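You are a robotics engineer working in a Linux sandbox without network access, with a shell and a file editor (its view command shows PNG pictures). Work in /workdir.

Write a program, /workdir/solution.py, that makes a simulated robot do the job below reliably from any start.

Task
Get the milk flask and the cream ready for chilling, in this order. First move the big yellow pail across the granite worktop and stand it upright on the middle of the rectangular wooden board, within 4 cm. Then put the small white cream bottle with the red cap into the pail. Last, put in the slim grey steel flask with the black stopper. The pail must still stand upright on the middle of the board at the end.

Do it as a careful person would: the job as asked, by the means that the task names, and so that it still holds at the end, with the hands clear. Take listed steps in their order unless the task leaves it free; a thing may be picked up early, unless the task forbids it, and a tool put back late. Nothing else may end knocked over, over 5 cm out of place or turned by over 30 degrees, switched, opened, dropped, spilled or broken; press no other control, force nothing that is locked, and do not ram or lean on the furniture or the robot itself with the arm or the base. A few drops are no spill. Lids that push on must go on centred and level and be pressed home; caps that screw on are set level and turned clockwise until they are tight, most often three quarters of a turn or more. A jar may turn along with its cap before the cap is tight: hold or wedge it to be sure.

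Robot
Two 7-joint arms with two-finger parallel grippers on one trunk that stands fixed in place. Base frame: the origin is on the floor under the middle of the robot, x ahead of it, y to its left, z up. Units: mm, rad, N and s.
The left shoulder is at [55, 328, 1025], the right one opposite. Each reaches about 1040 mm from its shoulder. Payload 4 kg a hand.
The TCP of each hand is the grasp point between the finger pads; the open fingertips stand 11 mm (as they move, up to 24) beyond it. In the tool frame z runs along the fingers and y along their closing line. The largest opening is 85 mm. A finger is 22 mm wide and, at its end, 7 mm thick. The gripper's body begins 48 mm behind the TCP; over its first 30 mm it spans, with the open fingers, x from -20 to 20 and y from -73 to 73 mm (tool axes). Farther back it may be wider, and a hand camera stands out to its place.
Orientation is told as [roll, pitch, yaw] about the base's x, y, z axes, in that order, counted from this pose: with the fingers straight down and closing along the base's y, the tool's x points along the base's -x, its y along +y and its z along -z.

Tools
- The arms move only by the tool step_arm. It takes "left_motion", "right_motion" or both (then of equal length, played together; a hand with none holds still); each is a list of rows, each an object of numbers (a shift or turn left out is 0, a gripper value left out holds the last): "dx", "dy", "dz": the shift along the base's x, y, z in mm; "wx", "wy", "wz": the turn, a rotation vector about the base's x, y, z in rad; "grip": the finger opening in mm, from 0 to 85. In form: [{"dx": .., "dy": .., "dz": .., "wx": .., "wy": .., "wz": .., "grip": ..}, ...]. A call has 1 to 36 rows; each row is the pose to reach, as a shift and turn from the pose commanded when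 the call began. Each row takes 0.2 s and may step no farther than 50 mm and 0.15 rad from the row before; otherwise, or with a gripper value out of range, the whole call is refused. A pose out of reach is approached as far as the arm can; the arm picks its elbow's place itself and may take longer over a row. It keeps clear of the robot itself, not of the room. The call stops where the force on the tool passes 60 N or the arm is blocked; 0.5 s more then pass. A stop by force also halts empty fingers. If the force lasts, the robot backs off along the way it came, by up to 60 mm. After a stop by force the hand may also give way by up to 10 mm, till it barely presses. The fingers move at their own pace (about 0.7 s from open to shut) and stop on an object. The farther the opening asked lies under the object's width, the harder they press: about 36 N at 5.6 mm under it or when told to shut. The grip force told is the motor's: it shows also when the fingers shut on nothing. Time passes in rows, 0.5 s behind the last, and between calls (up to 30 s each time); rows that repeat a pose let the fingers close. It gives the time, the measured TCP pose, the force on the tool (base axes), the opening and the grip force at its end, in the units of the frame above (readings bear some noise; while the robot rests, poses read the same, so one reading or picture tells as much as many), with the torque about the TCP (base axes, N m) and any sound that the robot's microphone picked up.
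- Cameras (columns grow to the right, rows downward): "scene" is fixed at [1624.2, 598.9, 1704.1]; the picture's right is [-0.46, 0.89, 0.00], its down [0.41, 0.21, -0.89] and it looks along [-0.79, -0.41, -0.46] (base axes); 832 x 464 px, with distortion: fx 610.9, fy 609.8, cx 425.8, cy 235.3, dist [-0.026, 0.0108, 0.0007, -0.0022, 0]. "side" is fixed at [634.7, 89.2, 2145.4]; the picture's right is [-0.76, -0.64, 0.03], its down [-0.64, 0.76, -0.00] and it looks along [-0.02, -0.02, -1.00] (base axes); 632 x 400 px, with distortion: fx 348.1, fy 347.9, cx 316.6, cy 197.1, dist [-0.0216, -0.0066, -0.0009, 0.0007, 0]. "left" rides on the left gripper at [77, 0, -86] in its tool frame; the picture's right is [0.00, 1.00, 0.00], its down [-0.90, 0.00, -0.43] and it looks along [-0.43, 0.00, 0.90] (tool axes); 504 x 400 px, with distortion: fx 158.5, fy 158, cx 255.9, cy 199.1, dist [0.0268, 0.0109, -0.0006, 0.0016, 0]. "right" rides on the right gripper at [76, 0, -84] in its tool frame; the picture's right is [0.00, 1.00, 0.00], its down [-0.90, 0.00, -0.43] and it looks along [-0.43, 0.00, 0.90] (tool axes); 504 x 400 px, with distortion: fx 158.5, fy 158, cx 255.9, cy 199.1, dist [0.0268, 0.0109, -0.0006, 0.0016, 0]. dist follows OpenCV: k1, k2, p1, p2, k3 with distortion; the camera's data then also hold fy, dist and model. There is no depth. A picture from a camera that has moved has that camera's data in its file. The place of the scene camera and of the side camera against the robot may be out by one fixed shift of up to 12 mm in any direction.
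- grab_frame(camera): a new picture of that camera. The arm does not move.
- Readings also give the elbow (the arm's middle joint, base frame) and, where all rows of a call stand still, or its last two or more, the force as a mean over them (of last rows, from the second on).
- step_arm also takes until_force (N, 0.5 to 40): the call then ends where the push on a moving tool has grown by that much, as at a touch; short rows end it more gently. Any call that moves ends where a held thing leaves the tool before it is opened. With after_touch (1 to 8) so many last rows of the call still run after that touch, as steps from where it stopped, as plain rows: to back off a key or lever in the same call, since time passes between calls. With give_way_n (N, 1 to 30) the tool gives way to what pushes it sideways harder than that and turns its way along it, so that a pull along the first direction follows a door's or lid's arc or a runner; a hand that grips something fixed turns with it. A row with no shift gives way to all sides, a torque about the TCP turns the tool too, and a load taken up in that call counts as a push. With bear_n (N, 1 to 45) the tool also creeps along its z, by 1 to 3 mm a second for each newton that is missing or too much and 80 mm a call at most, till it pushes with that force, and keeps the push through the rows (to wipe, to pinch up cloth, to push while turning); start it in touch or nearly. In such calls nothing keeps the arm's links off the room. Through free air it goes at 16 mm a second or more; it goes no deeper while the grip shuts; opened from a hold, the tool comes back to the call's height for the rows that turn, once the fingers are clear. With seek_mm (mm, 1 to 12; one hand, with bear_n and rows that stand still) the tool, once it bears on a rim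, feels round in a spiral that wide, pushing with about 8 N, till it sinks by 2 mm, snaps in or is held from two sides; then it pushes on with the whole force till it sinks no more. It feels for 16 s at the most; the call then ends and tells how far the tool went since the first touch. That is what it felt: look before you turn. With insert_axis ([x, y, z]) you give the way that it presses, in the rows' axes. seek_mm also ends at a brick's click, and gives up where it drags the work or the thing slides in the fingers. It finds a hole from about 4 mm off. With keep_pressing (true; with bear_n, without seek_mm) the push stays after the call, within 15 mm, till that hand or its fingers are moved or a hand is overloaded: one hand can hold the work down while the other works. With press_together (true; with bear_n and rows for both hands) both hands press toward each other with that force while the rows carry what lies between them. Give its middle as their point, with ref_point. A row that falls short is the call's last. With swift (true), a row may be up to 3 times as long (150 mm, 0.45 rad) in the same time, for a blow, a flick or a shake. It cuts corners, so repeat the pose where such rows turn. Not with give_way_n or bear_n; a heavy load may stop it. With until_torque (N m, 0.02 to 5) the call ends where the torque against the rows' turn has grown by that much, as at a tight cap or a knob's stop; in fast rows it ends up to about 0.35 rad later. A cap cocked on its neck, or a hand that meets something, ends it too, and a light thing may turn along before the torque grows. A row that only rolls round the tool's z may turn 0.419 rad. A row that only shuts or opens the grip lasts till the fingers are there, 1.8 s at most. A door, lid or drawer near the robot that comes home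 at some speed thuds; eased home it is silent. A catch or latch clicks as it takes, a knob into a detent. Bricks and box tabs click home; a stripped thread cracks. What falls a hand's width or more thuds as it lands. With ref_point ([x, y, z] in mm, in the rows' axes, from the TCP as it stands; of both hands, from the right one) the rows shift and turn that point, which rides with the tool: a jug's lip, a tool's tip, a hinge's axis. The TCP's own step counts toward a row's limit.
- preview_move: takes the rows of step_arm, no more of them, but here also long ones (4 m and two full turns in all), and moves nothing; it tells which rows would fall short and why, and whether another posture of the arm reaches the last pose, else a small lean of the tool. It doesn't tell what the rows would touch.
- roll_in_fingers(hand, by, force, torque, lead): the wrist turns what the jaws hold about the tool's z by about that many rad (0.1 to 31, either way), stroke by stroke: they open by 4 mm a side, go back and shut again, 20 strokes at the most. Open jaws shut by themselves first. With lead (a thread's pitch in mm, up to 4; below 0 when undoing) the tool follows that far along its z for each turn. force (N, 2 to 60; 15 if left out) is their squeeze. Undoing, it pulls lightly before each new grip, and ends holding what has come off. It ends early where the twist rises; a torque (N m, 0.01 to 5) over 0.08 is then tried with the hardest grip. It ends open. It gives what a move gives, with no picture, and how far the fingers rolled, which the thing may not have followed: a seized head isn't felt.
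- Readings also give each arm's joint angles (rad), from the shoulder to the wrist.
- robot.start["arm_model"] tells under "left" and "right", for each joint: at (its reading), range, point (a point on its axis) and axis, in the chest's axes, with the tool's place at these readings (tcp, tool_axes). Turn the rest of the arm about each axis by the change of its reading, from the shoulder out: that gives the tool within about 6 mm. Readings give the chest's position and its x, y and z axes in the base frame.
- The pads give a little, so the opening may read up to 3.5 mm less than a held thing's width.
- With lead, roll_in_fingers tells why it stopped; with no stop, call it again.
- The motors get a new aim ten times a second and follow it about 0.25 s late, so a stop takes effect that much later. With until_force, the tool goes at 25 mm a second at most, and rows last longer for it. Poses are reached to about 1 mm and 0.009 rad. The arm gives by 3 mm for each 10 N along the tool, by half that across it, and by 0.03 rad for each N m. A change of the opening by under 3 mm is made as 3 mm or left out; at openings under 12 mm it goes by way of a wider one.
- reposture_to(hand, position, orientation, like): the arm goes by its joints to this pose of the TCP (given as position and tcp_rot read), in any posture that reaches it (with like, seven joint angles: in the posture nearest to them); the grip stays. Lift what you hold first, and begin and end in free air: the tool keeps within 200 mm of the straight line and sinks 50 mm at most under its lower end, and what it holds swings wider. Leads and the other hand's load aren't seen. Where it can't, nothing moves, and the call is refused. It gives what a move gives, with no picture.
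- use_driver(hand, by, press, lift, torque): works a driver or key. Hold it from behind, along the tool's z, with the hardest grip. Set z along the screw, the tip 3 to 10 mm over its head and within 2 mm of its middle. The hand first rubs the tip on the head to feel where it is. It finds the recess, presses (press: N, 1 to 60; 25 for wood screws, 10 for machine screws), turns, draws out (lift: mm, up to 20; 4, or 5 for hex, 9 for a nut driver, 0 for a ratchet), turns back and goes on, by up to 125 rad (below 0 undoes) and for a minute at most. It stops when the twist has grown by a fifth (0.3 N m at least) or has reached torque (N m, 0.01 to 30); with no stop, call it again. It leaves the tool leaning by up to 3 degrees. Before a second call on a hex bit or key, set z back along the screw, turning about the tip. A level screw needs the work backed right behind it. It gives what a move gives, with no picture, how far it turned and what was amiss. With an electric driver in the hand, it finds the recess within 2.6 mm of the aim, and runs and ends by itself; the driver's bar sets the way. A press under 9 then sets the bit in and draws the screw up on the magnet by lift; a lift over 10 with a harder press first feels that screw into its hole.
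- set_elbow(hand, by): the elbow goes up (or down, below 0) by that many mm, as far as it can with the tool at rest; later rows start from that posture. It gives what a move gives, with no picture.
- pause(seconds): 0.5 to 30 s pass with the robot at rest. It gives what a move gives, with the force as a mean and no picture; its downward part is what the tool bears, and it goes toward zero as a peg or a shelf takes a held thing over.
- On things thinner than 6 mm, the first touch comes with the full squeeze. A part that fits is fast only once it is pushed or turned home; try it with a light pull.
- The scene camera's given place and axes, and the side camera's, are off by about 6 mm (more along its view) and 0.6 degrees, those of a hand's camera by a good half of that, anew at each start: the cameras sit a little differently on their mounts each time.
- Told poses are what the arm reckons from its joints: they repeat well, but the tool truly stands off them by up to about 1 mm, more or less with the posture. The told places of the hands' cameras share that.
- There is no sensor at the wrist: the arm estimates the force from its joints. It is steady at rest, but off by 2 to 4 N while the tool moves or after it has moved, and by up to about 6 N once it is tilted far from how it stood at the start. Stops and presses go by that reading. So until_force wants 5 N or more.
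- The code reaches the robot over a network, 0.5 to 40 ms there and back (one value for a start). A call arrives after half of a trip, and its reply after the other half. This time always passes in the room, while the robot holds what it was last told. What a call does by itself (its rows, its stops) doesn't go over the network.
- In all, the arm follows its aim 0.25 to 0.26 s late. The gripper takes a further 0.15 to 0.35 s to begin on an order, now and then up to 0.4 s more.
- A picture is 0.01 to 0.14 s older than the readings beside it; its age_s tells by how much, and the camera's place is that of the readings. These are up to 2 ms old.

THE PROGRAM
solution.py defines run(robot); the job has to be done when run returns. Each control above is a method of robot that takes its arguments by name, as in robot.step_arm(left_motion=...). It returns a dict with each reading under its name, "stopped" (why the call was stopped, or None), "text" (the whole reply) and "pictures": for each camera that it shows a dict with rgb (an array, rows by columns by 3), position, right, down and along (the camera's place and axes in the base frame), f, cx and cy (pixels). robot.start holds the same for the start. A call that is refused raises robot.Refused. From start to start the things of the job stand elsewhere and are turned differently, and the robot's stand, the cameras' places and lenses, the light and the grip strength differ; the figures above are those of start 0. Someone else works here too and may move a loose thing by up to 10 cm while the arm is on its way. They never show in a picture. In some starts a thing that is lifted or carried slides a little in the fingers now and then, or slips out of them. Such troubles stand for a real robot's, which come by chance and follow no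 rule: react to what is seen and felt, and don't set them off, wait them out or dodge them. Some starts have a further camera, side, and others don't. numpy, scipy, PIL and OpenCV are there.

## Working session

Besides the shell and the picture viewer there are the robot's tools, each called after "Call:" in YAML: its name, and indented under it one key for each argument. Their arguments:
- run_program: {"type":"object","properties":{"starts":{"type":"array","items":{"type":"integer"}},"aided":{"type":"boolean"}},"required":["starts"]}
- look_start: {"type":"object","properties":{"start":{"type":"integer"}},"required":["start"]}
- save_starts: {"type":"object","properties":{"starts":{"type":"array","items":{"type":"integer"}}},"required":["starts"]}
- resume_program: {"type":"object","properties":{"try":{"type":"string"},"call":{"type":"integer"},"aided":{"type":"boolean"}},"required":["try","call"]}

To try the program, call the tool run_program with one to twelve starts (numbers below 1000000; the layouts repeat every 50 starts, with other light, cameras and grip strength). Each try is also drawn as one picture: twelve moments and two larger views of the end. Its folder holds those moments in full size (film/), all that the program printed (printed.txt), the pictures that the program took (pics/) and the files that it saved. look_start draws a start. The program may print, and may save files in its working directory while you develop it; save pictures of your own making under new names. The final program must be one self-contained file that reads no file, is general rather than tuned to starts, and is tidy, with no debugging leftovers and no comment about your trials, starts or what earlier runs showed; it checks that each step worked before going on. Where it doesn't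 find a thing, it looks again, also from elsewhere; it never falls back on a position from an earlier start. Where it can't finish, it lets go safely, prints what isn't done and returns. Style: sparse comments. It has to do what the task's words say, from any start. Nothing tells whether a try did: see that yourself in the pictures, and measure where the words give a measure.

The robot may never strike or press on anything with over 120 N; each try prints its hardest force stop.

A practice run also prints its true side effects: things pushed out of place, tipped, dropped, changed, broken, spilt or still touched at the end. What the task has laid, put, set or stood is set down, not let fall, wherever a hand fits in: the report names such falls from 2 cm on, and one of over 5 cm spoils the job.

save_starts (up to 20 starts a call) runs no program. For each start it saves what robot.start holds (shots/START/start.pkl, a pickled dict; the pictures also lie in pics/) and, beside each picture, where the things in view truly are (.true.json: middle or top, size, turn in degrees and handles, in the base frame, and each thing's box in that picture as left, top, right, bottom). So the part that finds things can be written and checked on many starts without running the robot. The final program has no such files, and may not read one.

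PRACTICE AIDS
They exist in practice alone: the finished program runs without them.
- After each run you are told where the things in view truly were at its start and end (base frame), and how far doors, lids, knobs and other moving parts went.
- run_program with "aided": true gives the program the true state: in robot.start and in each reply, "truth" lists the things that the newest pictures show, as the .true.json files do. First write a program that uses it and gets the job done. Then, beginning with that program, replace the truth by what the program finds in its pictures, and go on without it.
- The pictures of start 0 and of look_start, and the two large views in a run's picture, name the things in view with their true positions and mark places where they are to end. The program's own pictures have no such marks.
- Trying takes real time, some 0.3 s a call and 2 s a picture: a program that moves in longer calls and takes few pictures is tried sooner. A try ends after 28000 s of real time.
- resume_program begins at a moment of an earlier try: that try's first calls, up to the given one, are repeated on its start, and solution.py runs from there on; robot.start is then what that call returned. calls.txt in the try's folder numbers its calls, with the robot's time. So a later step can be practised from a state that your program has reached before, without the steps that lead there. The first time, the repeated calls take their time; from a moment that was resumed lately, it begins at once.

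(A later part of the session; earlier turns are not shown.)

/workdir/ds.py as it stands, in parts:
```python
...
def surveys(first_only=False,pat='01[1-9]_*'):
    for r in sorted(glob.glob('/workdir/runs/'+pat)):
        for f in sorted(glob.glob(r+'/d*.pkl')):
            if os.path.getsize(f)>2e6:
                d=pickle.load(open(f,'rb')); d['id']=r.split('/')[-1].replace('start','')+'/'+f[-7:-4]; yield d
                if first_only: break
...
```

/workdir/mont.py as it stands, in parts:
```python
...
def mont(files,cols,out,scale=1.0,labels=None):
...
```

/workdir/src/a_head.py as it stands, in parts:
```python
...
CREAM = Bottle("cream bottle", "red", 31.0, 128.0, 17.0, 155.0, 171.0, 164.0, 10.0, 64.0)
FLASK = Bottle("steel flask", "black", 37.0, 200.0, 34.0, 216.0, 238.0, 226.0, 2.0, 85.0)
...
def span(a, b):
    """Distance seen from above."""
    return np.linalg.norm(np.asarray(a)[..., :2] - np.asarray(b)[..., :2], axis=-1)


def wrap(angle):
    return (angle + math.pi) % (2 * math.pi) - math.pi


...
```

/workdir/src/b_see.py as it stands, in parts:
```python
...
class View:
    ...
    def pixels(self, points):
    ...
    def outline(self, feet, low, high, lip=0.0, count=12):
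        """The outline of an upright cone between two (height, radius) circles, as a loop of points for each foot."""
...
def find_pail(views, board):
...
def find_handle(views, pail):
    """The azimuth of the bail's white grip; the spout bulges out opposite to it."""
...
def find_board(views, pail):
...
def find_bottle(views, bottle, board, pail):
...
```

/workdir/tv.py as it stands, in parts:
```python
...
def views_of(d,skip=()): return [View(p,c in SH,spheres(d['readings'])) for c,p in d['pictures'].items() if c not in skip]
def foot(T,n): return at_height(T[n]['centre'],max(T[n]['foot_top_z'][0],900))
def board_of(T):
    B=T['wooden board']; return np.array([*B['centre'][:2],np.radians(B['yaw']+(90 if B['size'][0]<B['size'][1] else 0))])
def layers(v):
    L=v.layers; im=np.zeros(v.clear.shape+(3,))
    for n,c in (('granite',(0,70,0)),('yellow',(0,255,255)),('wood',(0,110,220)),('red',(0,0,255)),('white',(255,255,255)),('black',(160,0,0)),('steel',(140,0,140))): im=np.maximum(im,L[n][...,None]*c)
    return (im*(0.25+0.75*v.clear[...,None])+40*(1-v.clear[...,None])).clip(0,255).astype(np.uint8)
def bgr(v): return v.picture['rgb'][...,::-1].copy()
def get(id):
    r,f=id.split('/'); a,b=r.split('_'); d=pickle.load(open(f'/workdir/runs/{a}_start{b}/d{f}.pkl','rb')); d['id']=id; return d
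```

```bash
cd /workdir && cat src/c_plan.py
```

```text
# ---------------------------------------------------------------- clearance and reach

def hand_spheres(opening):
    """Rows of x, y, z (tool axes) and radius that cover the hand."""
    half, tip = opening / 2, 24 - 13 * (opening / 85) ** 2
    balls = [(0, 0, z, 39) for z in range(-130, -260, -18)] + [(0, 0, -285, 48), (0, 0, -315, 54), (78, 0, -100, 20)]
    for side in (-1, 1):
        knuckle = 52 + opening / 20
        balls += [(-46, 8 * side, z, 13) for z in (-92, -110)]
        balls += [(0, 18 * side, z, 21) for z in (-68, -92)]
        balls += [(57, 28 * side, -152, 19), (0, knuckle * side, -76, 16), (0, (half + 16) * side, tip - 50, 16),
                  (0, (half + 16 + knuckle) / 2 * side, tip / 2 - 63, 16)]
        balls += [(x, (half + 4) * side, tip - back, 6) for x in (-6, 6) for back in (5, 18, 31)]
    return np.array(balls, float)


def wrist_of(poses):
    return poses[..., :3] - WRIST * axes_of(poses)[..., 2]


def forearm_slope(shoulder, poses):
    """How steeply the forearm rises toward the wrist when the elbow is up."""
    wrist = wrist_of(poses) - shoulder
    reach = np.linalg.norm(wrist, axis=-1)
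    fold = np.arccos(np.clip((FOREARM ** 2 + reach ** 2 - UPPER_ARM ** 2) / (2 * FOREARM * reach), -1, 1))
    return np.arcsin(wrist[..., 2] / reach) - fold


def arm_spheres(shoulder, poses, opening, elbow=None):
    """Centres and radii of spheres that cover the arm."""
    balls, wrist = hand_spheres(opening), wrist_of(poses)
    if elbow is None:
        slope = forearm_slope(shoulder, poses)[..., None]
        elbow = wrist - FOREARM * (direction(bearing(wrist - shoulder)) * np.cos(slope) + UP * np.sin(slope))
    parts = np.linspace(0.2, 1, 5)[:, None]
    links = [a[..., None, :] + parts * (b - a)[..., None, :] for a, b in ((wrist, elbow), (elbow, shoulder))]
    hand = poses[..., None, :3] + balls[:, :3] @ np.swapaxes(axes_of(poses), -1, -2)
    return np.concatenate([hand, *links], -2), np.concatenate([balls[:, 3], np.full(10, 54.0)])


def gap_to_pail(points, pail):
    """Distance from the pail's wall, inside or outside."""
    r, z = span(points, pail) - PAIL_FOOT, points[..., 2] - pail[2]
    lean, rise = PAIL_RIM - 3 - PAIL_FOOT, PAIL_HEIGHT - 4
    along = np.clip((r * lean + z * rise) / (lean ** 2 + rise ** 2), 0, 1)
    return np.minimum(np.hypot(r - along * lean, z - along * rise) - 2, np.hypot(r - lean - 3, z - rise) - 5)


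def gap_to_bottle(points, bottle, foot):
    r, z = span(points, foot), points[..., 2] - foot[2]
    gaps = []
    for radius, top in ((bottle.radius, bottle.shoulder + 10), (bottle.cap_radius, bottle.height)):
        out, up = r - radius, z - top
        gaps.append(np.hypot(np.maximum(out, 0), np.maximum(up, 0)) + np.minimum(np.maximum(out, up), 0))
    return np.minimum(*gaps)


@dataclass
class Scene:
    """The feet of the pail and of the bottles that have to be kept clear of."""
    pail: np.ndarray
    bottles: dict

    def without(self, bottle):
        return Scene(self.pail, {b: foot for b, foot in self.bottles.items() if b != bottle})

    def after(self, carry):
        return Scene(self.pail, {**self.bottles, carry.bottle: carry.goal})

    def in_pail(self, place):
        return span(place, self.pail) < PAIL_FOOT

    def gap(self, points):
        gaps = [gap_to_bottle(points, bottle, foot) for bottle, foot in self.bottles.items()]
        if self.pail is not None:
            gaps.append(gap_to_pail(points, self.pail))
        return np.min(gaps + [np.full(points.shape[:-1], 999.0)], axis=0)

    def arm_gap(self, shoulder, poses, opening):
        centres, radii = arm_spheres(shoulder, poses, opening)
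        return (np.minimum(self.gap(centres), centres[..., 2] - BOARD_TOP) - radii).min(-1)

    def load_gap(self, shoulder, poses, feet, bottle):
        """Clearance of an arm and the bottle that hangs in its hand, the foot at the given places."""
        axis = poses[..., :3] + bottle.grip_lead * axes_of(poses)[..., 2] - feet
        axis = axis / np.linalg.norm(axis, axis=-1, keepdims=True)
        across = direction(poses[..., 3] + math.pi / 2)
        turns = np.linspace(0, 2 * math.pi, 16, endpoint=False)[:, None]
        edge = feet[..., None, :] + bottle.radius * (
            np.cos(turns) * across[..., None, :] + np.sin(turns) * np.cross(axis, across)[..., None, :])
        core = feet[..., None, :] + np.linspace(bottle.radius, bottle.shoulder, 7)[:, None] * axis[..., None, :]
        return np.min([self.arm_gap(shoulder, poses, 2 * bottle.cap_radius), self.gap(edge).min(-1),
                       self.gap(core).min(-1) - bottle.radius], axis=0)


def spare_reach(shoulder, poses):
    return REACH - np.linalg.norm(wrist_of(poses) - shoulder, axis=-1)


def strain(shoulder, poses):
    """Above zero where the hand is nearly in line with the forearm, so that the wrist may flip."""
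    return np.clip(0.25 - forearm_slope(shoulder, poses) - poses[..., 4], 0, 0.4)


def holding(shoulder, bottle, feet, skew, pitch):
    """Poses for a bottle gripped at this pitch, swung out only as far as the reach demands.

    Returns the poses and the bottle's tilt; skew is the heading against the line from the shoulder.
    """
    away = feet - shoulder
    heading = bearing(away) + skew
    ahead = direction(heading)
    back = (WRIST + bottle.grip_lead) * np.cos(pitch)
    rise = (WRIST + bottle.grip_lead) * np.sin(pitch) + bottle.grip_height
    lever, out = np.hypot(back, rise), (away * ahead).sum(-1)
    cosine = ((away ** 2).sum(-1) + lever ** 2 - REACH ** 2) / (2 * lever * np.hypot(out, away[..., 2]))
    tilt = np.arctan2(rise, back) + np.arctan2(away[..., 2], out) - np.arccos(np.clip(cosine, -1, 1))
    tilt = np.maximum(tilt, 0) + (cosine > 1)
    cap = feet + bottle.grip_height * (UP * np.cos(tilt)[..., None] - ahead * np.sin(tilt)[..., None])
    poses = np.concatenate([cap, np.stack(np.broadcast_arrays(heading, pitch - tilt, 0.0), -1)], -1)
    poses[..., :3] -= bottle.grip_lead * axes_of(poses)[..., 2]
    return poses, tilt


def within_reach(shoulder, poses):
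    """The poses with the hand levelled as far as it takes to reach them."""
    poses = np.array(poses, float)
    for _ in range(60):
        poses[..., 4] -= 0.01 * (spare_reach(shoulder, poses) < -0.5)
    return poses


def backed_off(poses, distance):
    """The poses drawn back from a grip, a little steeper than along the fingers."""
    slope = poses[..., 4, None] + 0.2
    way = UP * np.sin(slope) - direction(poses[..., 3]) * np.cos(slope)
    return poses + distance * np.concatenate([way, np.zeros_like(way)], -1)


# ---------------------------------------------------------------- planning

PITCHES = np.radians(np.arange(15.0, 78.0, 2.0))
PAIL_SPOTS = np.concatenate([radius * direction(np.radians(np.arange(0, 360, 12))) for radius in (30, 42, 49, 55)])
SAFE_GAP = 8.0
HOPELESS = -50.0
LIFT = 50.0


@dataclass
class Carry:
    """One move of a bottle: which arm grips it how, and where it is let go."""
    bottle: Bottle
    arm: "Arm"
    pitch: float
    goal: np.ndarray
    goal_skew: float
    merit: float
    grip_skew: float = 0.0


def worth(room):
    """What a gap is worth: no more beyond ample room, and much less when it gets tight."""
    return np.minimum(room, 18) - 3 * np.maximum(SAFE_GAP - room, 0)


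def grip_options(shoulder, bottle, foot, scene):
    """For each pitch the best skew at which to grip or stand a bottle here, and its merit."""
    skews = np.radians(np.arange(-48, 49, 8))
    poses, _ = holding(shoulder, bottle, foot, skews, PITCHES[:, None])
    _, tilt = holding(shoulder, bottle, foot + 2 * direction(bearing(foot - shoulder)), skews, PITCHES[:, None])
    scene = scene.without(bottle)
    room = np.min([scene.arm_gap(shoulder, backed_off(poses, back), bottle.opening) for back in (0, 30, 70, 130)], 0)
    merit = worth(room) + 8 - 4 * np.abs(skews) - 20 * strain(shoulder, poses) - 1000 * (tilt > 0)
    return skews[merit.argmax(1)], merit.max(1)


def stow_options(shoulder, bottle, scene):
    """For each pitch and spot in the pail the merit, skew and height at which to let a bottle go.

    The height is above zero only where the hand does not fit in deep enough to stand the bottle.
    """
    skews = np.radians([-12, -6, 0, 6, 12])
    scene = scene.without(bottle)
    feet = (scene.pail + PAIL_SPOTS + UP * PAIL_FLOOR)[None, :, None]
    best = np.full((3, len(PITCHES), len(PAIL_SPOTS)), -1000.0)
    if span(shoulder, scene.pail) > REACH + WRIST - 80:
        return best
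    _, swing = holding(shoulder, bottle, feet + UP * PAIL_HEIGHT, 0.0, PITCHES[:, None, None])
    unease = 4 * np.abs(skews) + 6 * np.abs(PITCHES - 0.7)[:, None, None] + 40 * np.maximum(swing - 0.35, 0)
    for height in (0, 6, 12, 18, 26, 34, 42):
        gaps = [scene.gap(feet + UP * 20) - bottle.radius + 4]
        for rise in (0, 50):
            poses, tilt = holding(shoulder, bottle, feet + UP * (height + rise), skews, PITCHES[:, None, None])
            gaps.append(scene.arm_gap(shoulder, poses, 2 * bottle.cap_radius + 14) - 1000 * tilt * (rise == 0))
        merit = worth(np.min(np.broadcast_arrays(*gaps), 0)) - unease - 0.8 * height
        option = np.stack(np.broadcast_arrays(merit.max(-1), skews[merit.argmax(-1)], height))
        best = np.where(option[0] > best[0], option, best)
        if best[0].max() > 20 - 0.8 * (height + 6):
            break
    return best


def stow_carries(arms, bottle, scene, follower):
    """For each arm and pitch the best Carry into the pail that leaves a spot for the bottle that follows."""
    left_over = np.full(len(PAIL_SPOTS), 18.0)
    if follower:
        merits = [stow_options(arm.shoulder, follower, scene.without(bottle))[0] for arm in arms]
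        apart = span(PAIL_SPOTS[:, None], PAIL_SPOTS[None]) - bottle.radius - follower.radius
        left_over = np.minimum(worth(apart), np.max(merits, axis=(0, 1))).max(1)
    carries = {}
    for arm in arms:
        merit, skew, height = stow_options(arm.shoulder, bottle, scene)
        merit = 0.8 * np.minimum(merit, left_over) + 0.1 * (merit + left_over)
        carries[arm] = [Carry(bottle, arm, PITCHES[k], scene.pail + PAIL_SPOTS[i] + UP * (PAIL_FLOOR + height[k, i]),
                              skew[k, i], merit[k, i]) for k, i in enumerate(merit.argmax(1))]
    return carries


def carry_route(carry, scene):
    """Poses that take a bottle from over its place to over its goal, and their merit."""
    bottle, shoulder, goal = carry.bottle, carry.arm.shoulder, carry.goal
    start, scene = scene.bottles[bottle] + UP * LIFT, scene.without(bottle)
    if scene.in_pail(goal):
        high = scene.pail[2] + PAIL_HEIGHT + 35
        toward = direction(bearing(scene.pail - start)) * max(span(start, scene.pail) - 230, 0)
        home, inward = direction(bearing(shoulder - start)), direction(bearing(shoulder - goal))
        routes = [[start, at_height(start + part * toward + pull * home, high), at_height(goal + short * inward, high),
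                   at_height(goal + short * inward / 2, high - 110), goal + UP * 15]
                  for part, pull, short in itertools.product((1, 0.5, 0), (0, 60, 120), (0, 30, 60))]
    else:
        across = np.cross(UP, direction(bearing(goal - start)))
        end, high = at_height(goal, start[2]), WORKTOP + FLASK.height + 30
        routes = [[start, (start + end) / 2 + swerve * across, end] for swerve in (0, 50, -50, 100, -100)]
        routes.append([start, at_height(start, high), at_height(goal, high), end])
    options = []
    for corners in routes:
        feet = polyline(corners, 10)
        done = np.concatenate([[0], np.cumsum(span(feet[1:], feet[:-1]))])
        skews = np.interp(done, [0, max(done[-1] - 120, done[-1] / 2)], [carry.grip_skew, carry.goal_skew])
        poses, tilt = holding(shoulder, bottle, feet, skews, carry.pitch)
        gaps = scene.load_gap(shoulder, poses, feet, bottle)
        merit = worth(gaps.min()) + 4 - 60 * max(tilt.max() - 0.33, 0)
        options.append((merit + 0.3 * np.minimum(gaps, 30).mean() - 30 * tilt.max() - 0.1 * len(feet), poses, merit))
    return max(options, key=lambda option: option[0])[1:]


def best_carry(carries, scene):
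    """The best of these carries, given by arm and pitch, once the grip and the way are taken into account."""
    options = []
    for arm, by_pitch in carries.items():
        bottle = by_pitch[0].bottle
        for carry, skew, merit in zip(by_pitch, *grip_options(arm.shoulder, bottle, scene.bottles[bottle], scene)):
            options.append(replace(carry, grip_skew=skew, merit=min(merit, carry.merit) + 0.01 * merit))
    options.sort(key=lambda option: -option.merit)
    best = None
    for carry in options[:3]:
        if best is None or carry.merit > max(best.merit + 1, HOPELESS):
            carry.merit = min(carry.merit, carry_route(carry, scene)[1])
            best = carry if best is None or carry.merit > best.merit else best
    return best


def worktop_carries(arms, bottle, spots, hopes, now, later):
    """Carries to spread-out free spots of the worktop, the most hopeful first; a spot is x, y, z and its free radius."""
    places, free = spots[:, :3], spots[:, 3] - bottle.radius
    for scene in (now, later):
        free = np.minimum(free, scene.without(bottle).gap(places + UP * 100) - bottle.radius - 30)
        free = np.minimum(free, span(places, scene.pail) - PAIL_RIM - bottle.radius - 30)
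    cramp = 0.4 * np.maximum(25 - free, 0)
    hopes = np.where(free > 6, hopes - cramp, -math.inf)
    for _ in range(10):
        if not (hopes > HOPELESS).any():
            return
        i = hopes.argmax()
        hopes[span(places, places[i]) < 40] = -math.inf
        carries = {arm: [Carry(bottle, arm, pitch, places[i], skew, merit - 6 * abs(pitch - 0.7))
                         for pitch, skew, merit in zip(PITCHES, *grip_options(arm.shoulder, bottle, places[i], now))]
                   for arm in arms}
        carry = best_carry(carries, now)
        if carry.merit > SAFE_GAP:
            yield carry, cramp[i]


def plan_bottle(arms, bottle, follower, free_spots, now, later):
    """The next Carry toward getting a bottle into the pail, with the pail as it is now and as it will stand.

    That is straight into the pail if it can be, else to a spot that the better arm reaches; if the
    follower is in the way of both, it is stood aside first.
    """
    stows = stow_carries(arms, bottle, later, follower)
    good = min(max(carry.merit for carry in itertools.chain(*stows.values())) - 4, 10)
    direct = best_carry(stows, later)
    if direct.merit >= good:
        return direct
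    spots = free_spots()
    places = spots[:, :3]
    hopes = np.full(len(places), -math.inf)
    for carry in itertools.chain(*stows.values()):
        shoulder = carry.arm.shoulder
        _, tilt = holding(shoulder, bottle, places + 12 * direction(bearing(places - shoulder)), 0.0, carry.pitch)
        hopes = np.maximum(hopes, np.where(tilt == 0, carry.merit - 0.01 * span(places, shoulder), -math.inf))

    def best_way(now, later):
        best = best_carry(stows, later)
        for relay, cramp in worktop_carries(arms, bottle, spots, hopes, now, later):
            relay.merit = min(relay.merit, best_carry(stows, later.after(relay)).merit) - cramp - 2
            best = max(best, relay, key=lambda carry: carry.merit)
            if best.merit >= good + 1:
                break
        return best

    best = best_way(now, later)
    if best.merit < good - 2 and follower:
        nearest = np.min([span(places, arm.shoulder) for arm in arms], axis=0)
        aside = 0.1 * np.minimum(span(places, now.bottles[bottle]), 200) - 0.02 * nearest
        for carry, cramp in worktop_carries(arms, follower, spots, aside, now, later):
            carry.merit = min(carry.merit, best_way(now.after(carry), later.after(carry)).merit) - cramp - 2
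            best = max(best, carry, key=lambda carry: carry.merit)
            if best.merit >= good:
                break
    if best.merit < HOPELESS:
        raise Trouble(f"there is no way to get at the {bottle.name}")
    return best


@dataclass
class Haul:
    """One move of the pail: how and where its rim is pinched, and where that point of the rim ends."""
    arm: "Arm"
    pitch: float
    depth: float
    sag: float  # how far the hanging pail turns in the pads
    sense: int
    azimuth: float = 0.0
    goal_azimuth: float = 0.0

    def pose(self, foot, azimuth, hanging=False):
        """The hand at the rim; it leans against the sag to keep a hanging pail level."""
        out = direction(azimuth)
        along = self.sense * np.cross(UP, out)
        lean = PAIL_TAPER + self.sag * hanging
        wall = out * math.sin(lean) + UP * math.cos(lean)
        x = along * math.sin(self.pitch) + wall * math.cos(self.pitch)
        z = along * math.cos(self.pitch) - wall * math.sin(self.pitch)
        position = foot + out * (PAIL_RIM + 1) - 4 * along + UP * (PAIL_HEIGHT - self.depth)
        return pose_of(position, np.column_stack([x, np.cross(z, x), z]))


RIM_GRIPS = ((0.87, 18.0, 0.19), (0.79, 15.0, 0.21), (0.70, 11.0, 0.26))  # pitch, depth, sag
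PAIL_LIFT = 60.0


def plan_haul(arms, foot, handle, goal, bottles):
    """Pinches the rim between the bail's lugs and the spout, as steeply as the reach allows."""
    def comfort(haul, place, azimuth):
        shoulder = haul.arm.shoulder
        poses = np.array([haul.pose(place, azimuth), haul.pose(at_height(place, BOARD_TOP + 25), azimuth, True)])
        skew = np.abs(wrap(poses[0, 3] - bearing(place - shoulder)))
        spare = spare_reach(shoulder, poses).min()
        if spare < 0 or skew > 1.4 or Scene(None, bottles).arm_gap(shoulder, poses, 50).min() < 15:
            return -math.inf
        return -skew - max(20 - spare, 0) / 30 - 3 * strain(shoulder, poses).max()

    best = -math.inf, None
    for arm, grip, sense in itertools.product(arms, RIM_GRIPS, (1, -1)):
        haul = Haul(arm, *grip, sense)
        for offset in np.radians([112, 120, 130, 140, 150, -112, -120, -130, -140, -150]):
            azimuth = handle + offset
            merit = comfort(haul, foot, azimuth) - 2 * abs(abs(offset) - 2.2) + 8 * haul.pitch
            for turn in np.radians(np.arange(-120, 121, 10)):
                if merit - 0.5 * abs(turn) > best[0]:
                    total = merit - 0.5 * abs(turn) + comfort(haul, goal, azimuth + turn)
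                    if total > best[0]:
                        best = total, replace(haul, azimuth=azimuth, goal_azimuth=azimuth + turn)
    if best[1] is None:
        raise Trouble("no grip on the pail's rim is within reach")
    return best[1]
```

```bash
cd /workdir && cat src/d_arm.py src/b_stub.py
```

```text
# ---------------------------------------------------------------- the arms

LOOKOUT_HEIGHT = WORKTOP + 430.0


class Arm:
    def __init__(self, robot, name, readings):
        self.robot, self.name, self.readings = robot, name, readings
        self.model = robot.start["arm_model"][name]
        self.shoulder = at_height(self.model["point"][0], self.model["point"][1][2]) + robot.start["chest position"]
        self.post = self.lookout(np.clip(bearing(self.reading("position") - self.shoulder), -0.7, 0.7), 420)
        self.trail = []

    def reading(self, key):
        return np.array(self.readings[f"{self.name}_{key}"], float)

    @property
    def axes(self):
        return Rotation.from_euler("xyz", self.reading("tcp_rot")).as_matrix() @ TOOL_DOWN

    @property
    def pose(self):
        return pose_of(self.reading("position"), self.axes)

    @property
    def opening(self):
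        return float(self.reading("opening"))

    @property
    def loaded(self):
        return self.opening > 3 and self.reading("grip_force") > 10

    def lookout(self, heading, distance):
        return np.array([*at_height(self.shoulder + distance * direction(heading), LOOKOUT_HEIGHT), heading, 0.75, 0.0])

    def off(self, pose):
        turn = Rotation.from_matrix(self.axes @ axes_of(pose).T).magnitude()
        return max(np.linalg.norm(self.reading("position") - pose[:3]), 150 * turn)

    def send(self, rows, **options):
        reply = self.robot.step_arm(**{f"{self.name}_motion": rows}, **options)
        self.readings.update(reply)
        return reply["stopped"]

    def grip(self, opening):
        self.send([{"grip": float(opening)}] * 2)

    def follow(self, poses, speed, **options):
        """Runs along dense poses at this many mm a row, easing in and out; returns why it stopped, if it did."""
        places = np.vstack([self.reading("position"), poses[:, :3]])
        turns = Rotation.from_matrix(np.concatenate([[self.axes], axes_of(poses)]))
        steps = np.maximum(np.linalg.norm(np.diff(places, axis=0), axis=1),
                           300 * (turns[1:] * turns[:-1].inv()).magnitude())
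        marks = np.concatenate([[0], np.cumsum(steps + 1e-6)])
        count = math.ceil(marks[-1] / speed) + 2
        pace = np.minimum(np.minimum(np.arange(1, count + 1), np.arange(count, 0, -1)) / 3, 1)
        times = np.minimum(np.cumsum(pace) / pace.sum() * marks[-1], marks[-1])
        targets = np.column_stack([np.interp(times, marks, column) for column in places.T])
        attitudes = Slerp(marks, turns)(times)
        for chunk in np.array_split(np.arange(count), math.ceil(count / 36)):
            shifts = targets[chunk] - self.reading("position")
            swings = (attitudes[chunk] * Rotation.from_matrix(self.axes).inv()).as_rotvec()
            rows = [dict(zip(("dx", "dy", "dz", "wx", "wy", "wz"), row)) for row in np.hstack([shifts, swings]).tolist()]
            try:
                stopped = self.send(rows, **options)
            except self.robot.Refused as refusal:
                stopped = str(refusal)
            if stopped:
                self.trail.extend(poses[:np.linalg.norm(poses[:, :3] - self.reading("position"), axis=1).argmin()])
                return stopped
        self.trail.extend(poses)
        return None

    def travel(self, poses, speed=35.0):
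        stopped = self.follow(poses, speed)
        if stopped or self.off(poses[-1]) > 12:
            raise Trouble(f"the {self.name} hand did not get there ({stopped or 'out of reach'})")

    def path(self, *corners):
        return within_reach(self.shoulder, polyline([self.pose, *corners], 6))

    def unfold(self):
        """Rises from the start, spins the camera to the front the way that the last joint allows, and takes its post."""
        start = np.array([*self.reading("position"), bearing(self.axes[:, 0]), math.pi / 2, 0.0])
        raised = np.array([*at_height(start, WORKTOP + PAIL_HEIGHT + 70), *start[3:]])
        self.travel(polyline([start, raised]))
        joint, way = self.reading("joint angles")[6], np.sign(self.model["axis"][6][2])
        spins = wrap(self.post[3] - start[3]) + 2 * math.pi * np.array([-1, 0, 1])
        spin = spins[np.abs(joint + way * spins).argmin()]
        self.travel(polyline([raised + [0, 0, 0, spin * part, 0, 0] for part in np.linspace(0, 1, 5)] + [self.post]), 40)
        self.square_up()

    def square_up(self):
        """At its post, turns the shoulder joints to mid-range, where they have room to both sides."""
        joints = self.reading("joint angles")
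        facing = float(self.post[3] * self.model["axis"][0][2])
        if max(abs(joints[0] - facing), abs(joints[2])) > 0.5:
            with contextlib.suppress(self.robot.Refused):
                self.readings.update(self.robot.reposture_to(
                    hand=self.name, position=self.reading("position").tolist(),
                    orientation=self.reading("tcp_rot").tolist(), like=[facing, -0.2, 0.0, 1.45, 0.0, 1.1, 0.0]))

    def fly(self, pose):
        """Goes to a pose with the hand empty, over the top of things."""
        high = BOARD_TOP + PAIL_HEIGHT + 80
        above = [np.array([*at_height(p, max(p[2], high)), *p[3:]]) for p in (self.pose, pose)]
        self.travel(self.path(*above, pose), 40)

    def park(self):
        if self.off(self.post) > 20:
            self.fly(self.post)
            self.square_up()
import pickle
np.set_printoptions(suppress=True, precision=1, linewidth=200)
def log(*a): print(*a, file=open('log.txt','a'))
class Eyes:
    def __init__(s, robot, arms, readings):
        s.robot, s.arms, s.r, s.T, s.n = robot, arms, readings, {}, 0
        s.take(robot.start); s.T0=dict(s.T)
    def take(s, rep):
        for t in rep['truth']: s.T[t['name']] = t
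    def grab(s, cams, tag):
        pics = {}; seen = set()
        for c in cams:
            rep = s.robot.grab_frame(camera=c); s.take(rep); seen |= {t['name'] for t in rep['truth']}; pics[c] = rep['pictures'][c]
        s.n += 1
        pickle.dump(dict(tag=tag, pictures=pics, readings={k: v for k, v in s.r.items() if k not in ('pictures', 'truth', 'text')}, truth=dict(s.T), seen=seen), open(f'd{s.n:03d}.pkl', 'wb'))
    def fixed_views(s): return None
    def look_around(s):
        s.grab(['scene', 'side', 'left', 'right'], 'survey')
        log('SURVEY', *[(n[:6], s.T[n]['centre'], s.T[n]['tilt']) for n in ('bucket', 'wooden board', 'cream bottle', 'steel flask')])
    def foot(s, n): return at_height(s.T[n]['centre'], max(s.T[n]['foot_top_z'][0], 900))
    def find_pail(s, views, near): return s.foot('bucket'), math.radians(s.T['bucket']['yaw'] - 90)
    def find_board(s, views, near, pail): return at_height(s.T['wooden board']['centre'], BOARD_TOP)
    def find_bottle(s, b, views, pail): return s.foot(b.name)
    def track_pail(s, arm, near): s.grab([arm.name], 'track pail'); return s.foot('bucket')
    def track_bottle(s, arm, b, near): s.grab([arm.name], 'track ' + b.name); return s.foot(b.name)
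    def note(s, arm, tag):
        s.grab([arm.name], tag)
        n = 'cream bottle' if 'cream' in tag else 'steel flask' if 'flask' in tag else 'bucket'
        t = s.T[n]; top = s.T[{'cream bottle': 'lid', 'steel flask': 'steel flask stopper', 'bucket': 'bucket'}[n]]
        log('   ', tag, 't', s.r['t'], t['centre'], 'tilt', t['tilt'], t['foot_top_z'][0], 'in tool', (np.array(top['centre']) - arm.reading('position')) @ arm.axes, 'op', arm.opening, 'F', arm.reading('contact_force'))
    def free_spots(s, views):
        k = s.T0['oven temperature knob'] if 'oven temperature knob' in s.T0 else s.T['oven temperature knob']
        v = np.array(k['axis']); u = np.array([-v[1], v[0], 0]); o = at_height(k['pivot'], WORKTOP)
        a,b=[x.ravel() for x in np.meshgrid(np.arange(260,620,8),np.arange(-50,330,8))]
        f=np.min([a-255,np.where(a<490,b+50,np.hypot(a-490,b+50)),np.hypot(a-600,b-105)-28,np.hypot(np.maximum(470-a,0),np.maximum(100-b,0)),330-b],0)
        P=o+a[:,None]*u+b[:,None]*v
        B=s.T['wooden board']; y=np.radians(B['yaw']); d=P-B['centre']
        f=np.minimum(f,np.hypot(np.maximum(abs(d@direction(y))-B['size'][0]/2,0),np.maximum(abs(d@direction(y+np.pi/2))-B['size'][1]/2,0)))
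        return np.column_stack([P,f])
```

```bash
cd /workdir && cat src/e_job.py; cat ds.py tv.py mont.py
```

```text
# ---------------------------------------------------------------- the job

TOUCH = 11.0


class Job:
    def __init__(self, robot):
        self.robot = robot
        self.readings = dict(robot.start)
        self.arms = [Arm(robot, name, self.readings) for name in ("left", "right")]
        self.eyes = Eyes(robot, self.arms, self.readings)
        self.board = self.pail = self.handle = None
        self.feet = {}
        self.hauls = 0

    @property
    def scene(self):
        return Scene(self.pail, dict(self.feet))

    def nearest_arm(self, place):
        return min(self.arms, key=lambda arm: span(arm.shoulder, place))

    def pail_goal(self):
        """The board's middle, or a little short of it where the arm could not reach into the pail there."""
        shoulder = self.nearest_arm(self.board).shoulder
        short = np.clip(span(shoulder, self.board) - 832, 0, 27)
        return at_height(self.board, BOARD_TOP) - short * direction(bearing(self.board - shoulder))

    def pail_placed(self):
        shoulder = self.nearest_arm(self.board).shoulder
        too_far = span(shoulder, self.pail) > max(span(shoulder, self.pail_goal()), 845) + 8
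        return span(self.pail, self.board) < 33 and not (too_far and self.hauls < 2)

    def look_at(self, arm, place):
        arm.fly(arm.lookout(bearing(place - arm.shoulder), np.clip(span(place, arm.shoulder) - 170, 420, 680)))
        views = self.eyes.grab([arm.name], 'look')
        arm.park()
        return views

    def survey(self):
        views = self.eyes.look_around()
        self.pail, self.handle = self.eyes.find_pail(views, self.pail)
        self.board = self.eyes.find_board(views, self.board, self.pail)
        for bottle in (CREAM, FLASK):
            self.feet[bottle] = self.eyes.find_bottle(bottle, views, self.pail)
        return views

    def free_spots(self, bottle):
        place = (self.board + self.feet[bottle]) / 2
        return self.eyes.free_spots(self.look_at(self.nearest_arm(self.feet[bottle]), place - [100, 0, 0]))

    def move_pail(self):
        goal = self.pail_goal()
        haul = plan_haul(self.arms, self.pail, self.handle, goal, self.feet)
        arm, foot = haul.arm, self.pail
        log('haul', arm.name, haul.pitch, haul.sense, np.degrees([haul.azimuth, haul.goal_azimuth, self.handle]), goal)
        arm.grip(50)
        for height in (130, 55, 0):
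            pose = shifted(haul.pose(foot, haul.azimuth), height * (UP + PAIL_TAPER * direction(haul.azimuth)))
            if height > 100:
                arm.fly(pose)
            else:
                log('  descend', arm.follow(arm.path(pose), 14, until_force=TOUCH), arm.off(pose))
            self.pail = self.eyes.track_pail(arm, foot)
            if span(self.pail, foot) > 12:
                raise Trouble("the pail has moved")
            if arm.off(pose) > 18:
                raise Trouble("the fingers did not get over the pail's rim")
            foot = self.pail if height else foot
        arm.grip(0)
        arm.trail = [arm.pose]
        self.eyes.note(arm, 'pail shut')
        if not 3 < arm.opening < 18:
            raise Trouble("the fingers missed the pail's rim")
        start = at_height(foot, WORKTOP + PAIL_LIFT)
        arm.travel(arm.path(haul.pose(foot + 14 * UP, haul.azimuth, True), haul.pose(start, haul.azimuth, True)), 10)
        self.eyes.note(arm, 'pail lifted')
        way = np.linspace([*start, haul.azimuth], [*at_height(goal, start[2]), haul.goal_azimuth], 20)
        arm.travel(within_reach(arm.shoulder, [haul.pose(step[:3], step[3], True) for step in way]), 18)
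        self.eyes.note(arm, 'pail over')
        down = haul.pose(goal, haul.goal_azimuth)
        arm.travel(arm.path(haul.pose(goal + 16 * UP, haul.goal_azimuth, True), shifted(down, 8 * UP)), 8)
        log('  down', arm.follow(arm.path(shifted(down, -9 * UP)), 3, until_force=TOUCH), arm.pose[:3] - down[:3])
        self.eyes.note(arm, 'pail down')
        arm.grip(44)
        self.pail, self.hauls = goal, self.hauls + 1
        clear = shifted(down, 25 * UP)
        arm.travel(arm.path(clear, backed_off(clear, 70)), 15)
        self.eyes.note(arm, 'pail left')
        arm.park()

    def pick(self, carry):
        arm, bottle = carry.arm, carry.bottle
        foot = self.feet[bottle]
        arm.grip(bottle.opening)
        for back in (150, 90, 45, 0):
            pose = backed_off(holding(arm.shoulder, bottle, foot, carry.grip_skew, carry.pitch)[0], back)
            if back > 100:
                arm.fly(pose)
            else:
                arm.travel(arm.path(pose), 15)
            seen = self.eyes.track_bottle(arm, bottle, foot)
            if span(seen, foot) > 15:
                raise Trouble(f"the {bottle.name} has moved")
            foot = seen if back else foot
        self.feet[bottle] = foot
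        arm.grip(0)
        arm.trail = [arm.pose]
        self.eyes.note(arm, bottle.name + ' shut')
        if abs(arm.opening - 2 * bottle.cap_radius + 1) > 6:
            raise Trouble(f"the fingers missed the {bottle.name}")
        feet = polyline([foot, foot + UP * LIFT], 5)
        arm.travel(holding(arm.shoulder, bottle, feet, carry.grip_skew, carry.pitch)[0], 12)
        self.eyes.note(arm, bottle.name + ' lifted')

    def carry(self, carry):
        arm, bottle = carry.arm, carry.bottle
        log('carry', bottle.name, arm.name, 'pitch %.0f skews %.0f %.0f' % tuple(np.degrees([carry.pitch, carry.grip_skew, carry.goal_skew])), carry.goal, 'merit %.0f' % carry.merit)
        self.pick(carry)
        poses, _ = carry_route(carry, self.scene)
        top = len(poses) - 1 - np.argmax(poses[::-1, 2] > poses[:, 2].max() - 8)
        arm.travel(poses[:top + 1], 22)
        self.eyes.note(arm, bottle.name + ' over')
        end = holding(arm.shoulder, bottle, carry.goal + UP * np.array([[15], [-4]]), carry.goal_skew, carry.pitch)[0]
        stopped = arm.follow(np.vstack([poses[top:], end[:1]]), 14, until_force=TOUCH)
        if not stopped:
            stopped = arm.follow(end[1:], 3, until_force=TOUCH)
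        log('  down', stopped, arm.pose[:3] - end[1, :3])
        self.eyes.note(arm, bottle.name + ' low')
        if arm.loaded and arm.off(end[1]) > 30:
            raise Trouble(f"the {bottle.name} met something on its way down")
        arm.grip(min(2 * bottle.cap_radius + 18, 85))
        arm.travel(arm.path(backed_off(arm.pose, 150)), 18)
        self.eyes.note(arm, bottle.name + ' left')
        arm.park()

    def plan(self, bottle, later):
        follower = FLASK if bottle == CREAM else None
        return plan_bottle(self.arms, bottle, follower, lambda: self.free_spots(bottle), self.scene, later)

    def next_step(self):
        """Looks, and does the first thing that is still to do; true once all is done."""
        self.survey()
        if not self.pail_placed():
            later = Scene(self.pail_goal(), dict(self.feet))
            for bottle, foot in self.feet.items():
                room = max(grip_options(arm.shoulder, bottle, foot, Scene(later.pail, {}))[1].max() for arm in self.arms)
                if room < 20 and span(foot, later.pail) < 300 and not self.scene.in_pail(foot):
                    carry = self.plan(bottle, later)
                    if not later.in_pail(carry.goal):
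                        self.carry(carry)
                        return False
            self.move_pail()
            return False
        for bottle in (CREAM, FLASK):
            if not self.scene.in_pail(self.feet[bottle]):
                self.carry(self.plan(bottle, self.scene))
                return False
        self.look_at(self.nearest_arm(self.pail), self.pail)
        return True

    def recover(self):
        """Puts back what a hand still holds, along the way that it came, and withdraws."""
        for arm in self.arms:
            if arm.off(arm.post) > 20:
                self.readings.update(self.robot.pause(seconds=1.0))
                self.eyes.note(arm, 'trouble')
                if arm.loaded:
                    log('PUT BACK', arm.follow(np.array(arm.trail[::-1]), 14, until_force=15))
                arm.grip(np.clip(arm.opening + 20, 44, 85))
                arm.follow(arm.path(backed_off(arm.pose, 120)), 15)
                arm.park()

    def run(self):
        for arm in self.arms:
            arm.unfold()
        for _ in range(14):
            try:
                if self.next_step():
                    print("Done.")
                    return
            except Trouble as trouble:
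                log("Trouble:", trouble)
                self.recover()
                if any(self.eyes.T[n]['tilt'] > 30 for n in ('bucket', 'cream bottle', 'steel flask')): return


def run(robot):
    Job(robot).run()
import glob,pickle,numpy as np,cv2,os
from data import load,starts,proj
def surveys(first_only=False,pat='01[1-9]_*'):
    for r in sorted(glob.glob('/workdir/runs/'+pat)):
        for f in sorted(glob.glob(r+'/d*.pkl')):
            if os.path.getsize(f)>2e6:
                d=pickle.load(open(f,'rb')); d['id']=r.split('/')[-1].replace('start','')+'/'+f[-7:-4]; yield d
                if first_only: break
def singles(tags,pat='01[1-9]_*'):
    for r in sorted(glob.glob('/workdir/runs/'+pat)):
        for f in sorted(glob.glob(r+'/d*.pkl')):
            if os.path.getsize(f)<2e6:
                d=pickle.load(open(f,'rb')); d['id']=r.split('/')[-1].replace('start','')+'/'+f[-7:-4]
                if any(t in d['tag'] for t in tags): yield d
def shots():
    for s in starts():
        st,T=load(s); yield dict(id=str(s),tag='start',pictures={c:p for c,p in st['pictures'].items() if c in('scene','side')},truth=T,readings=st)
import sys,time
from ds import *
from mont import mont
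for f in ('a_head','c_plan','b_see'): exec(open(f'/workdir/src/{f}.py').read())
np.set_printoptions(suppress=True,precision=1,linewidth=200)
SH={'left':np.array([60,330,1025.]),'right':np.array([60,-330,1025.])}
def spheres(r):
    out=[]
    for n in SH:
        ax=Rotation.from_euler('xyz',r[n+'_tcp_rot']).as_matrix()@TOOL_DOWN
        out.append(arm_spheres(SH[n],pose_of(r[n+'_position'],ax),r[n+'_opening'],np.array(r[n+'_elbow'],float)))
    return [np.concatenate(x) for x in zip(*out)]
def views_of(d,skip=()): return [View(p,c in SH,spheres(d['readings'])) for c,p in d['pictures'].items() if c not in skip]
def foot(T,n): return at_height(T[n]['centre'],max(T[n]['foot_top_z'][0],900))
def board_of(T):
    B=T['wooden board']; return np.array([*B['centre'][:2],np.radians(B['yaw']+(90 if B['size'][0]<B['size'][1] else 0))])
def layers(v):
    L=v.layers; im=np.zeros(v.clear.shape+(3,))
    for n,c in (('granite',(0,70,0)),('yellow',(0,255,255)),('wood',(0,110,220)),('red',(0,0,255)),('white',(255,255,255)),('black',(160,0,0)),('steel',(140,0,140))): im=np.maximum(im,L[n][...,None]*c)
    return (im*(0.25+0.75*v.clear[...,None])+40*(1-v.clear[...,None])).clip(0,255).astype(np.uint8)
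def bgr(v): return v.picture['rgb'][...,::-1].copy()
def get(id):
    r,f=id.split('/'); a,b=r.split('_'); d=pickle.load(open(f'/workdir/runs/{a}_start{b}/d{f}.pkl','rb')); d['id']=id; return d
import sys,cv2,numpy as np
def mont(files,cols,out,scale=1.0,labels=None):
    ims=[cv2.imread(f) if isinstance(f,str) else f for f in files]
    ims=[cv2.resize(i,None,fx=scale,fy=scale,interpolation=cv2.INTER_AREA if scale<1 else cv2.INTER_CUBIC) for i in ims]
    h=max(i.shape[0] for i in ims);w=max(i.shape[1] for i in ims)
    rows=(len(ims)+cols-1)//cols
    M=np.zeros((rows*h,cols*w,3),np.uint8)
    for k,i in enumerate(ims):
        i=i.copy()
        if labels: cv2.putText(i,str(labels[k]),(5,20),0,0.6,(0,255,0),2)
        M[k//cols*h:k//cols*h+i.shape[0],k%cols*w:k%cols*w+i.shape[1]]=i
    cv2.imwrite(out,M)
```

```bash
cd /workdir && ls runs && cat > x.py <<'E'
from tv import *
ims=[]
for id in ('013_48/001','012_35/001'):
    d=get(id); V=views_of(d)
    print(list(d['pictures']))
    ims+=[cv2.resize(bgr(v),(504,round(504*v.clear.shape[0]/v.clear.shape[1]))) for v in V]
mont(ims,4,'v/a.png')
E
python3 x.py
```

```text
005_start0
006_start0
007_start0
008_start1
009_start3
010_start0
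010_start1
011_start0
011_start21
012_start13
012_start17
012_start2
012_start33
012_start35
012_start4
012_start43
012_start47
013_start13
013_start18
013_start25
013_start33
013_start35
013_start43
013_start48
013_start9
['scene', 'side', 'left', 'right']
['scene', 'side', 'left', 'right']
```

View /workdir/v/a.png

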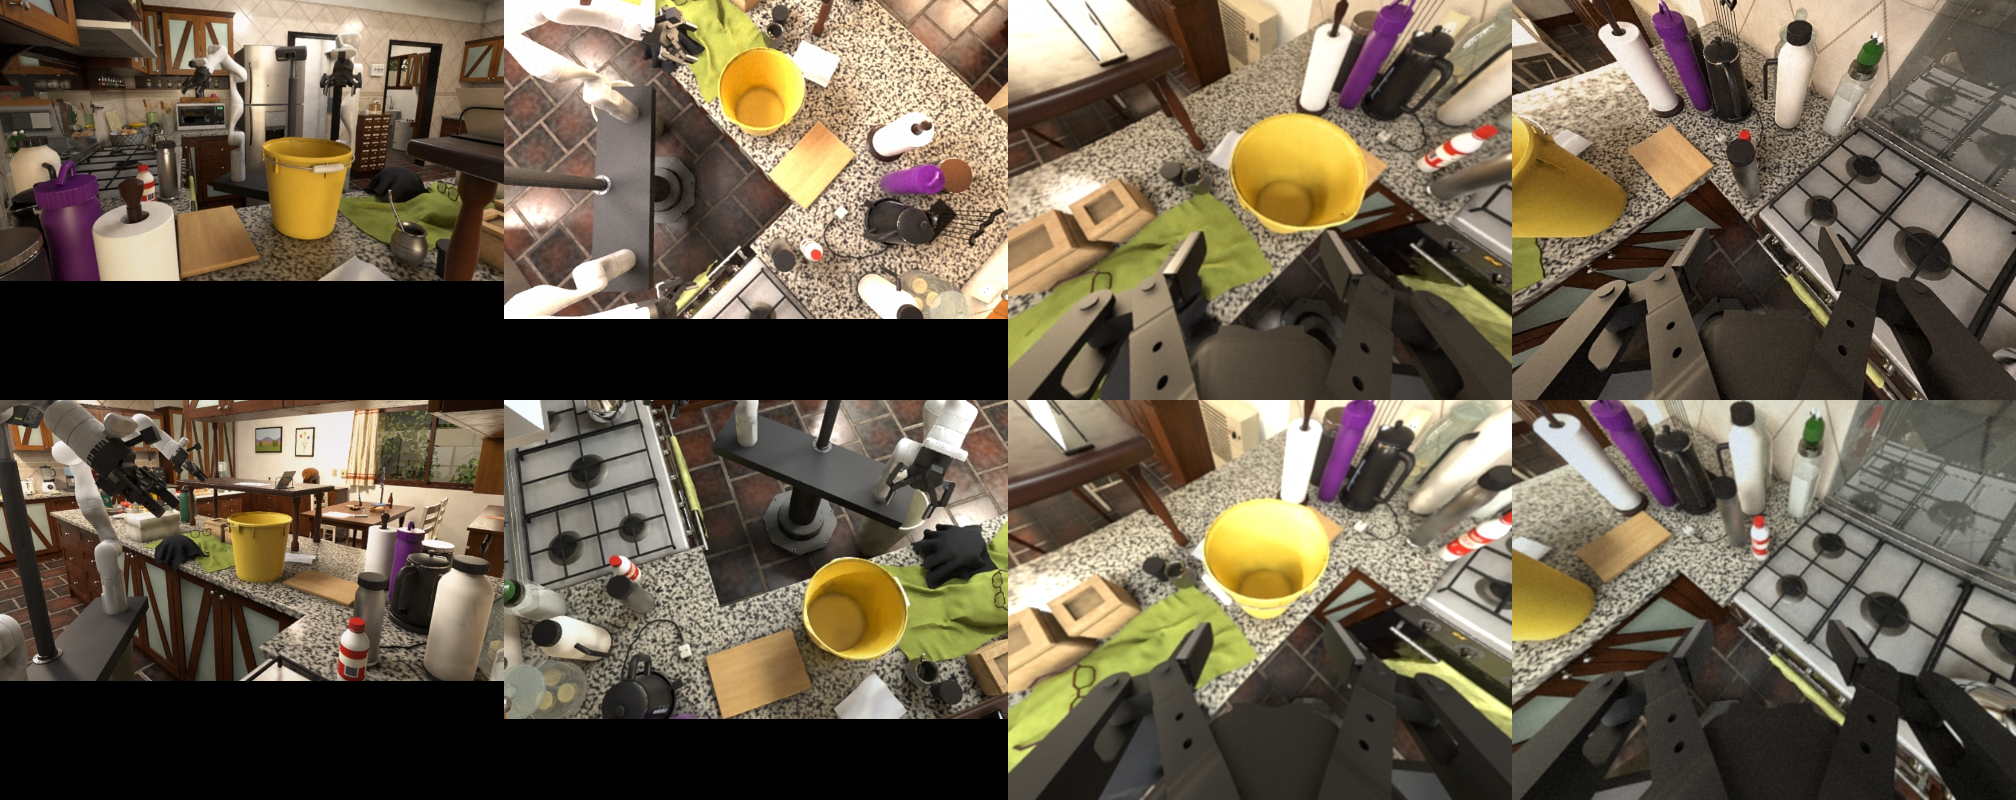

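```bash
cd /workdir && cat > t_see.py <<'E'
from tv import *
skip=('side',) if 'noside' in sys.argv else ()
first='first' in sys.argv
def e(a,b): return '   none   ' if a is None else '%4.0f %4.0f '%tuple((a-b)[:2])
for d in surveys(first):
    t0=time.time(); V=views_of(d,skip); T=d['truth']; P=foot(T,'bucket'); B=board_of(T)
    p,vp=find_pail(V,B); t1=time.time()
    h,tot=find_handle(V,P if p is None else p); t2=time.time()
    b,vb=find_board(V,P); t3=time.time()
    s='%-12s pail %s %.1f  h %4.0f %.1f | board %s %4.0f %.1f'%(d['id'],e(p,P),vp,np.degrees(wrap(h-np.radians(T['bucket']['yaw']-90))),tot.max(),e(b,B),0 if b is None else np.degrees(wrap(2*(b[2]-B[2]))/2),vb)
    for bt in (CREAM,FLASK):
        f,v=find_bottle(V,bt,B,P); F=foot(T,bt.name)
        s+=' | %s %s %.2f %s'%(bt.name[:5],e(f,F),v,'in' if span(F,P)<100 else '  ')
    print(s,'on' if span(P,B)<50 else '  ','%.1f %.1f %.1f %.1f'%(t1-t0,t2-t1,t3-t2,time.time()-t3),flush=True)
E
python3 t_see.py first
```

```text
011_0/001    pail    0   -3  1.7  h  -28 0.6 | board    4   -5     1 1.9 | cream   -3   -3  2.61    | steel   -2   -1  2.09       0.2 0.0 1.4 2.3
011_21/001   pail   -0    2  2.0  h    0 1.0 | board   -1    5     1 1.7 | cream   -0    4  2.79    | steel   -1    3  1.89       0.2 0.0 1.1 2.5
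012_13/001   pail   -4    4  2.4  h  -86 1.1 | board   -6    4     2 1.8 | cream   -2    7  2.50    | steel   -1    4  1.70       0.2 0.0 1.5 2.2
012_17/001   pail    5   11  2.3  h   -4 2.5 | board    4    9     0 2.3 | cream    3    5  2.51    | steel    3    0  1.89       0.2 0.0 1.4 2.4
012_2/001    pail    2   -3  2.3  h    0 0.8 | board    0    0    -0 2.3 | cream   -2   -1  2.50    | steel   -2   -1  1.59       0.2 0.0 1.4 2.8
012_33/001   pail    2    4  2.1  h -117 0.9 | board   -1   -4     2 2.0 | cream    1   -0  2.60    | steel   -2   -1  2.03       0.2 0.0 1.3 2.5
012_35/001   pail    3   -5  1.7  h   -2 0.6 | board    5    2    -0 2.0 | cream   12    0  1.93    | steel    8    3  1.46       0.2 0.0 1.2 2.8
012_4/001    pail   -1   -3  2.2  h   -2 1.6 | board   -5    3    -0 1.7 | cream   -5   -3  2.55    | steel   -7    1  1.75       0.2 0.0 1.4 2.6
012_43/001   pail   -2   -5  2.3  h  -14 0.8 | board   -6   -3     0 2.3 | cream   -6   -3  2.64    | steel   -5   -2  2.02       0.2 0.0 1.2 2.4
012_47/001   pail   -1   -5  1.7  h  177 0.9 | board   -1   -0     1 2.4 | cream    2   -2  2.52    | steel    2   -0  1.75       0.2 0.0 1.4 2.5
013_13/001   pail   -5    5  2.5  h   -2 1.1 | board   -8    3     2 1.8 | cream   -3    9  2.47    | steel   -3    3  1.38       0.2 0.0 1.5 2.4
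013_18/001   pail    0    5  2.3  h  -99 0.7 | board    2    2     1 1.7 | cream    5    0  1.91    | steel    2    1  1.78       0.2 0.0 1.4 2.5
013_25/001   pail   -5   -1  2.1  h  -19 1.0 | board   -4    4     1 1.7 | cream   -2    2  2.44    | steel   -9    5  1.18       0.2 0.0 1.4 2.5
013_33/001   pail    2    4  2.1  h -117 0.9 | board   -1   -3     2 2.0 | cream    1    0  2.60    | steel   -1   -1  1.98       0.2 0.0 1.3 2.6
013_35/001   pail    3   -5  1.8  h   -2 0.6 | board    6    3    -0 2.0 | cream   15    1  1.85    | steel   10    4  1.46       0.2 0.0 1.2 2.8
013_43/001   pail   -3   -6  2.1  h   -5 0.9 | board   -7   -3     0 2.3 | cream   -6   -3  2.63    | steel   -4   -2  2.01       0.2 0.0 1.1 2.3
013_48/001   pail   -5   -1  2.2  h   -2 1.5 | board   -7    1     1 1.5 | cream   -2   -8  2.02    | steel   -4    3  1.04       0.2 0.0 1.5 2.7
013_9/001    pail    3   -0  2.3  h    2 1.1 | board    3   -1     0 1.9 | cream    4   -0  2.17    | steel    3   -2  1.73       0.2 0.0 1.3 2.7
```

```bash
cd /workdir && cat > x.py <<'E'
from tv import *
ims=[]
def crop(v,im,P,n=250):
    q=v.pixels(v.outline(P,(0,130),(280,175))); lo=q.min(0); hi=q.max(0); c=(lo+hi)/2; s=min(max(hi-lo),400)
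    M=np.array([[n/s,0,n/2-c[0]*n/s],[0,n/s,n/2-c[1]*n/s]]); return cv2.warpAffine(im,M,(n,n))
for id in sys.argv[1:]:
    d=get(id); V=views_of(d); P=foot(d['truth'],'bucket')
    for v in V: ims+=[crop(v,bgr(v),P),crop(v,layers(v),P)]
mont(ims,8,'v/a.png')
E
python3 x.py 011_0/001 012_13/001 012_33/001 012_47/001 013_18/001
```

```text
(no output)
```

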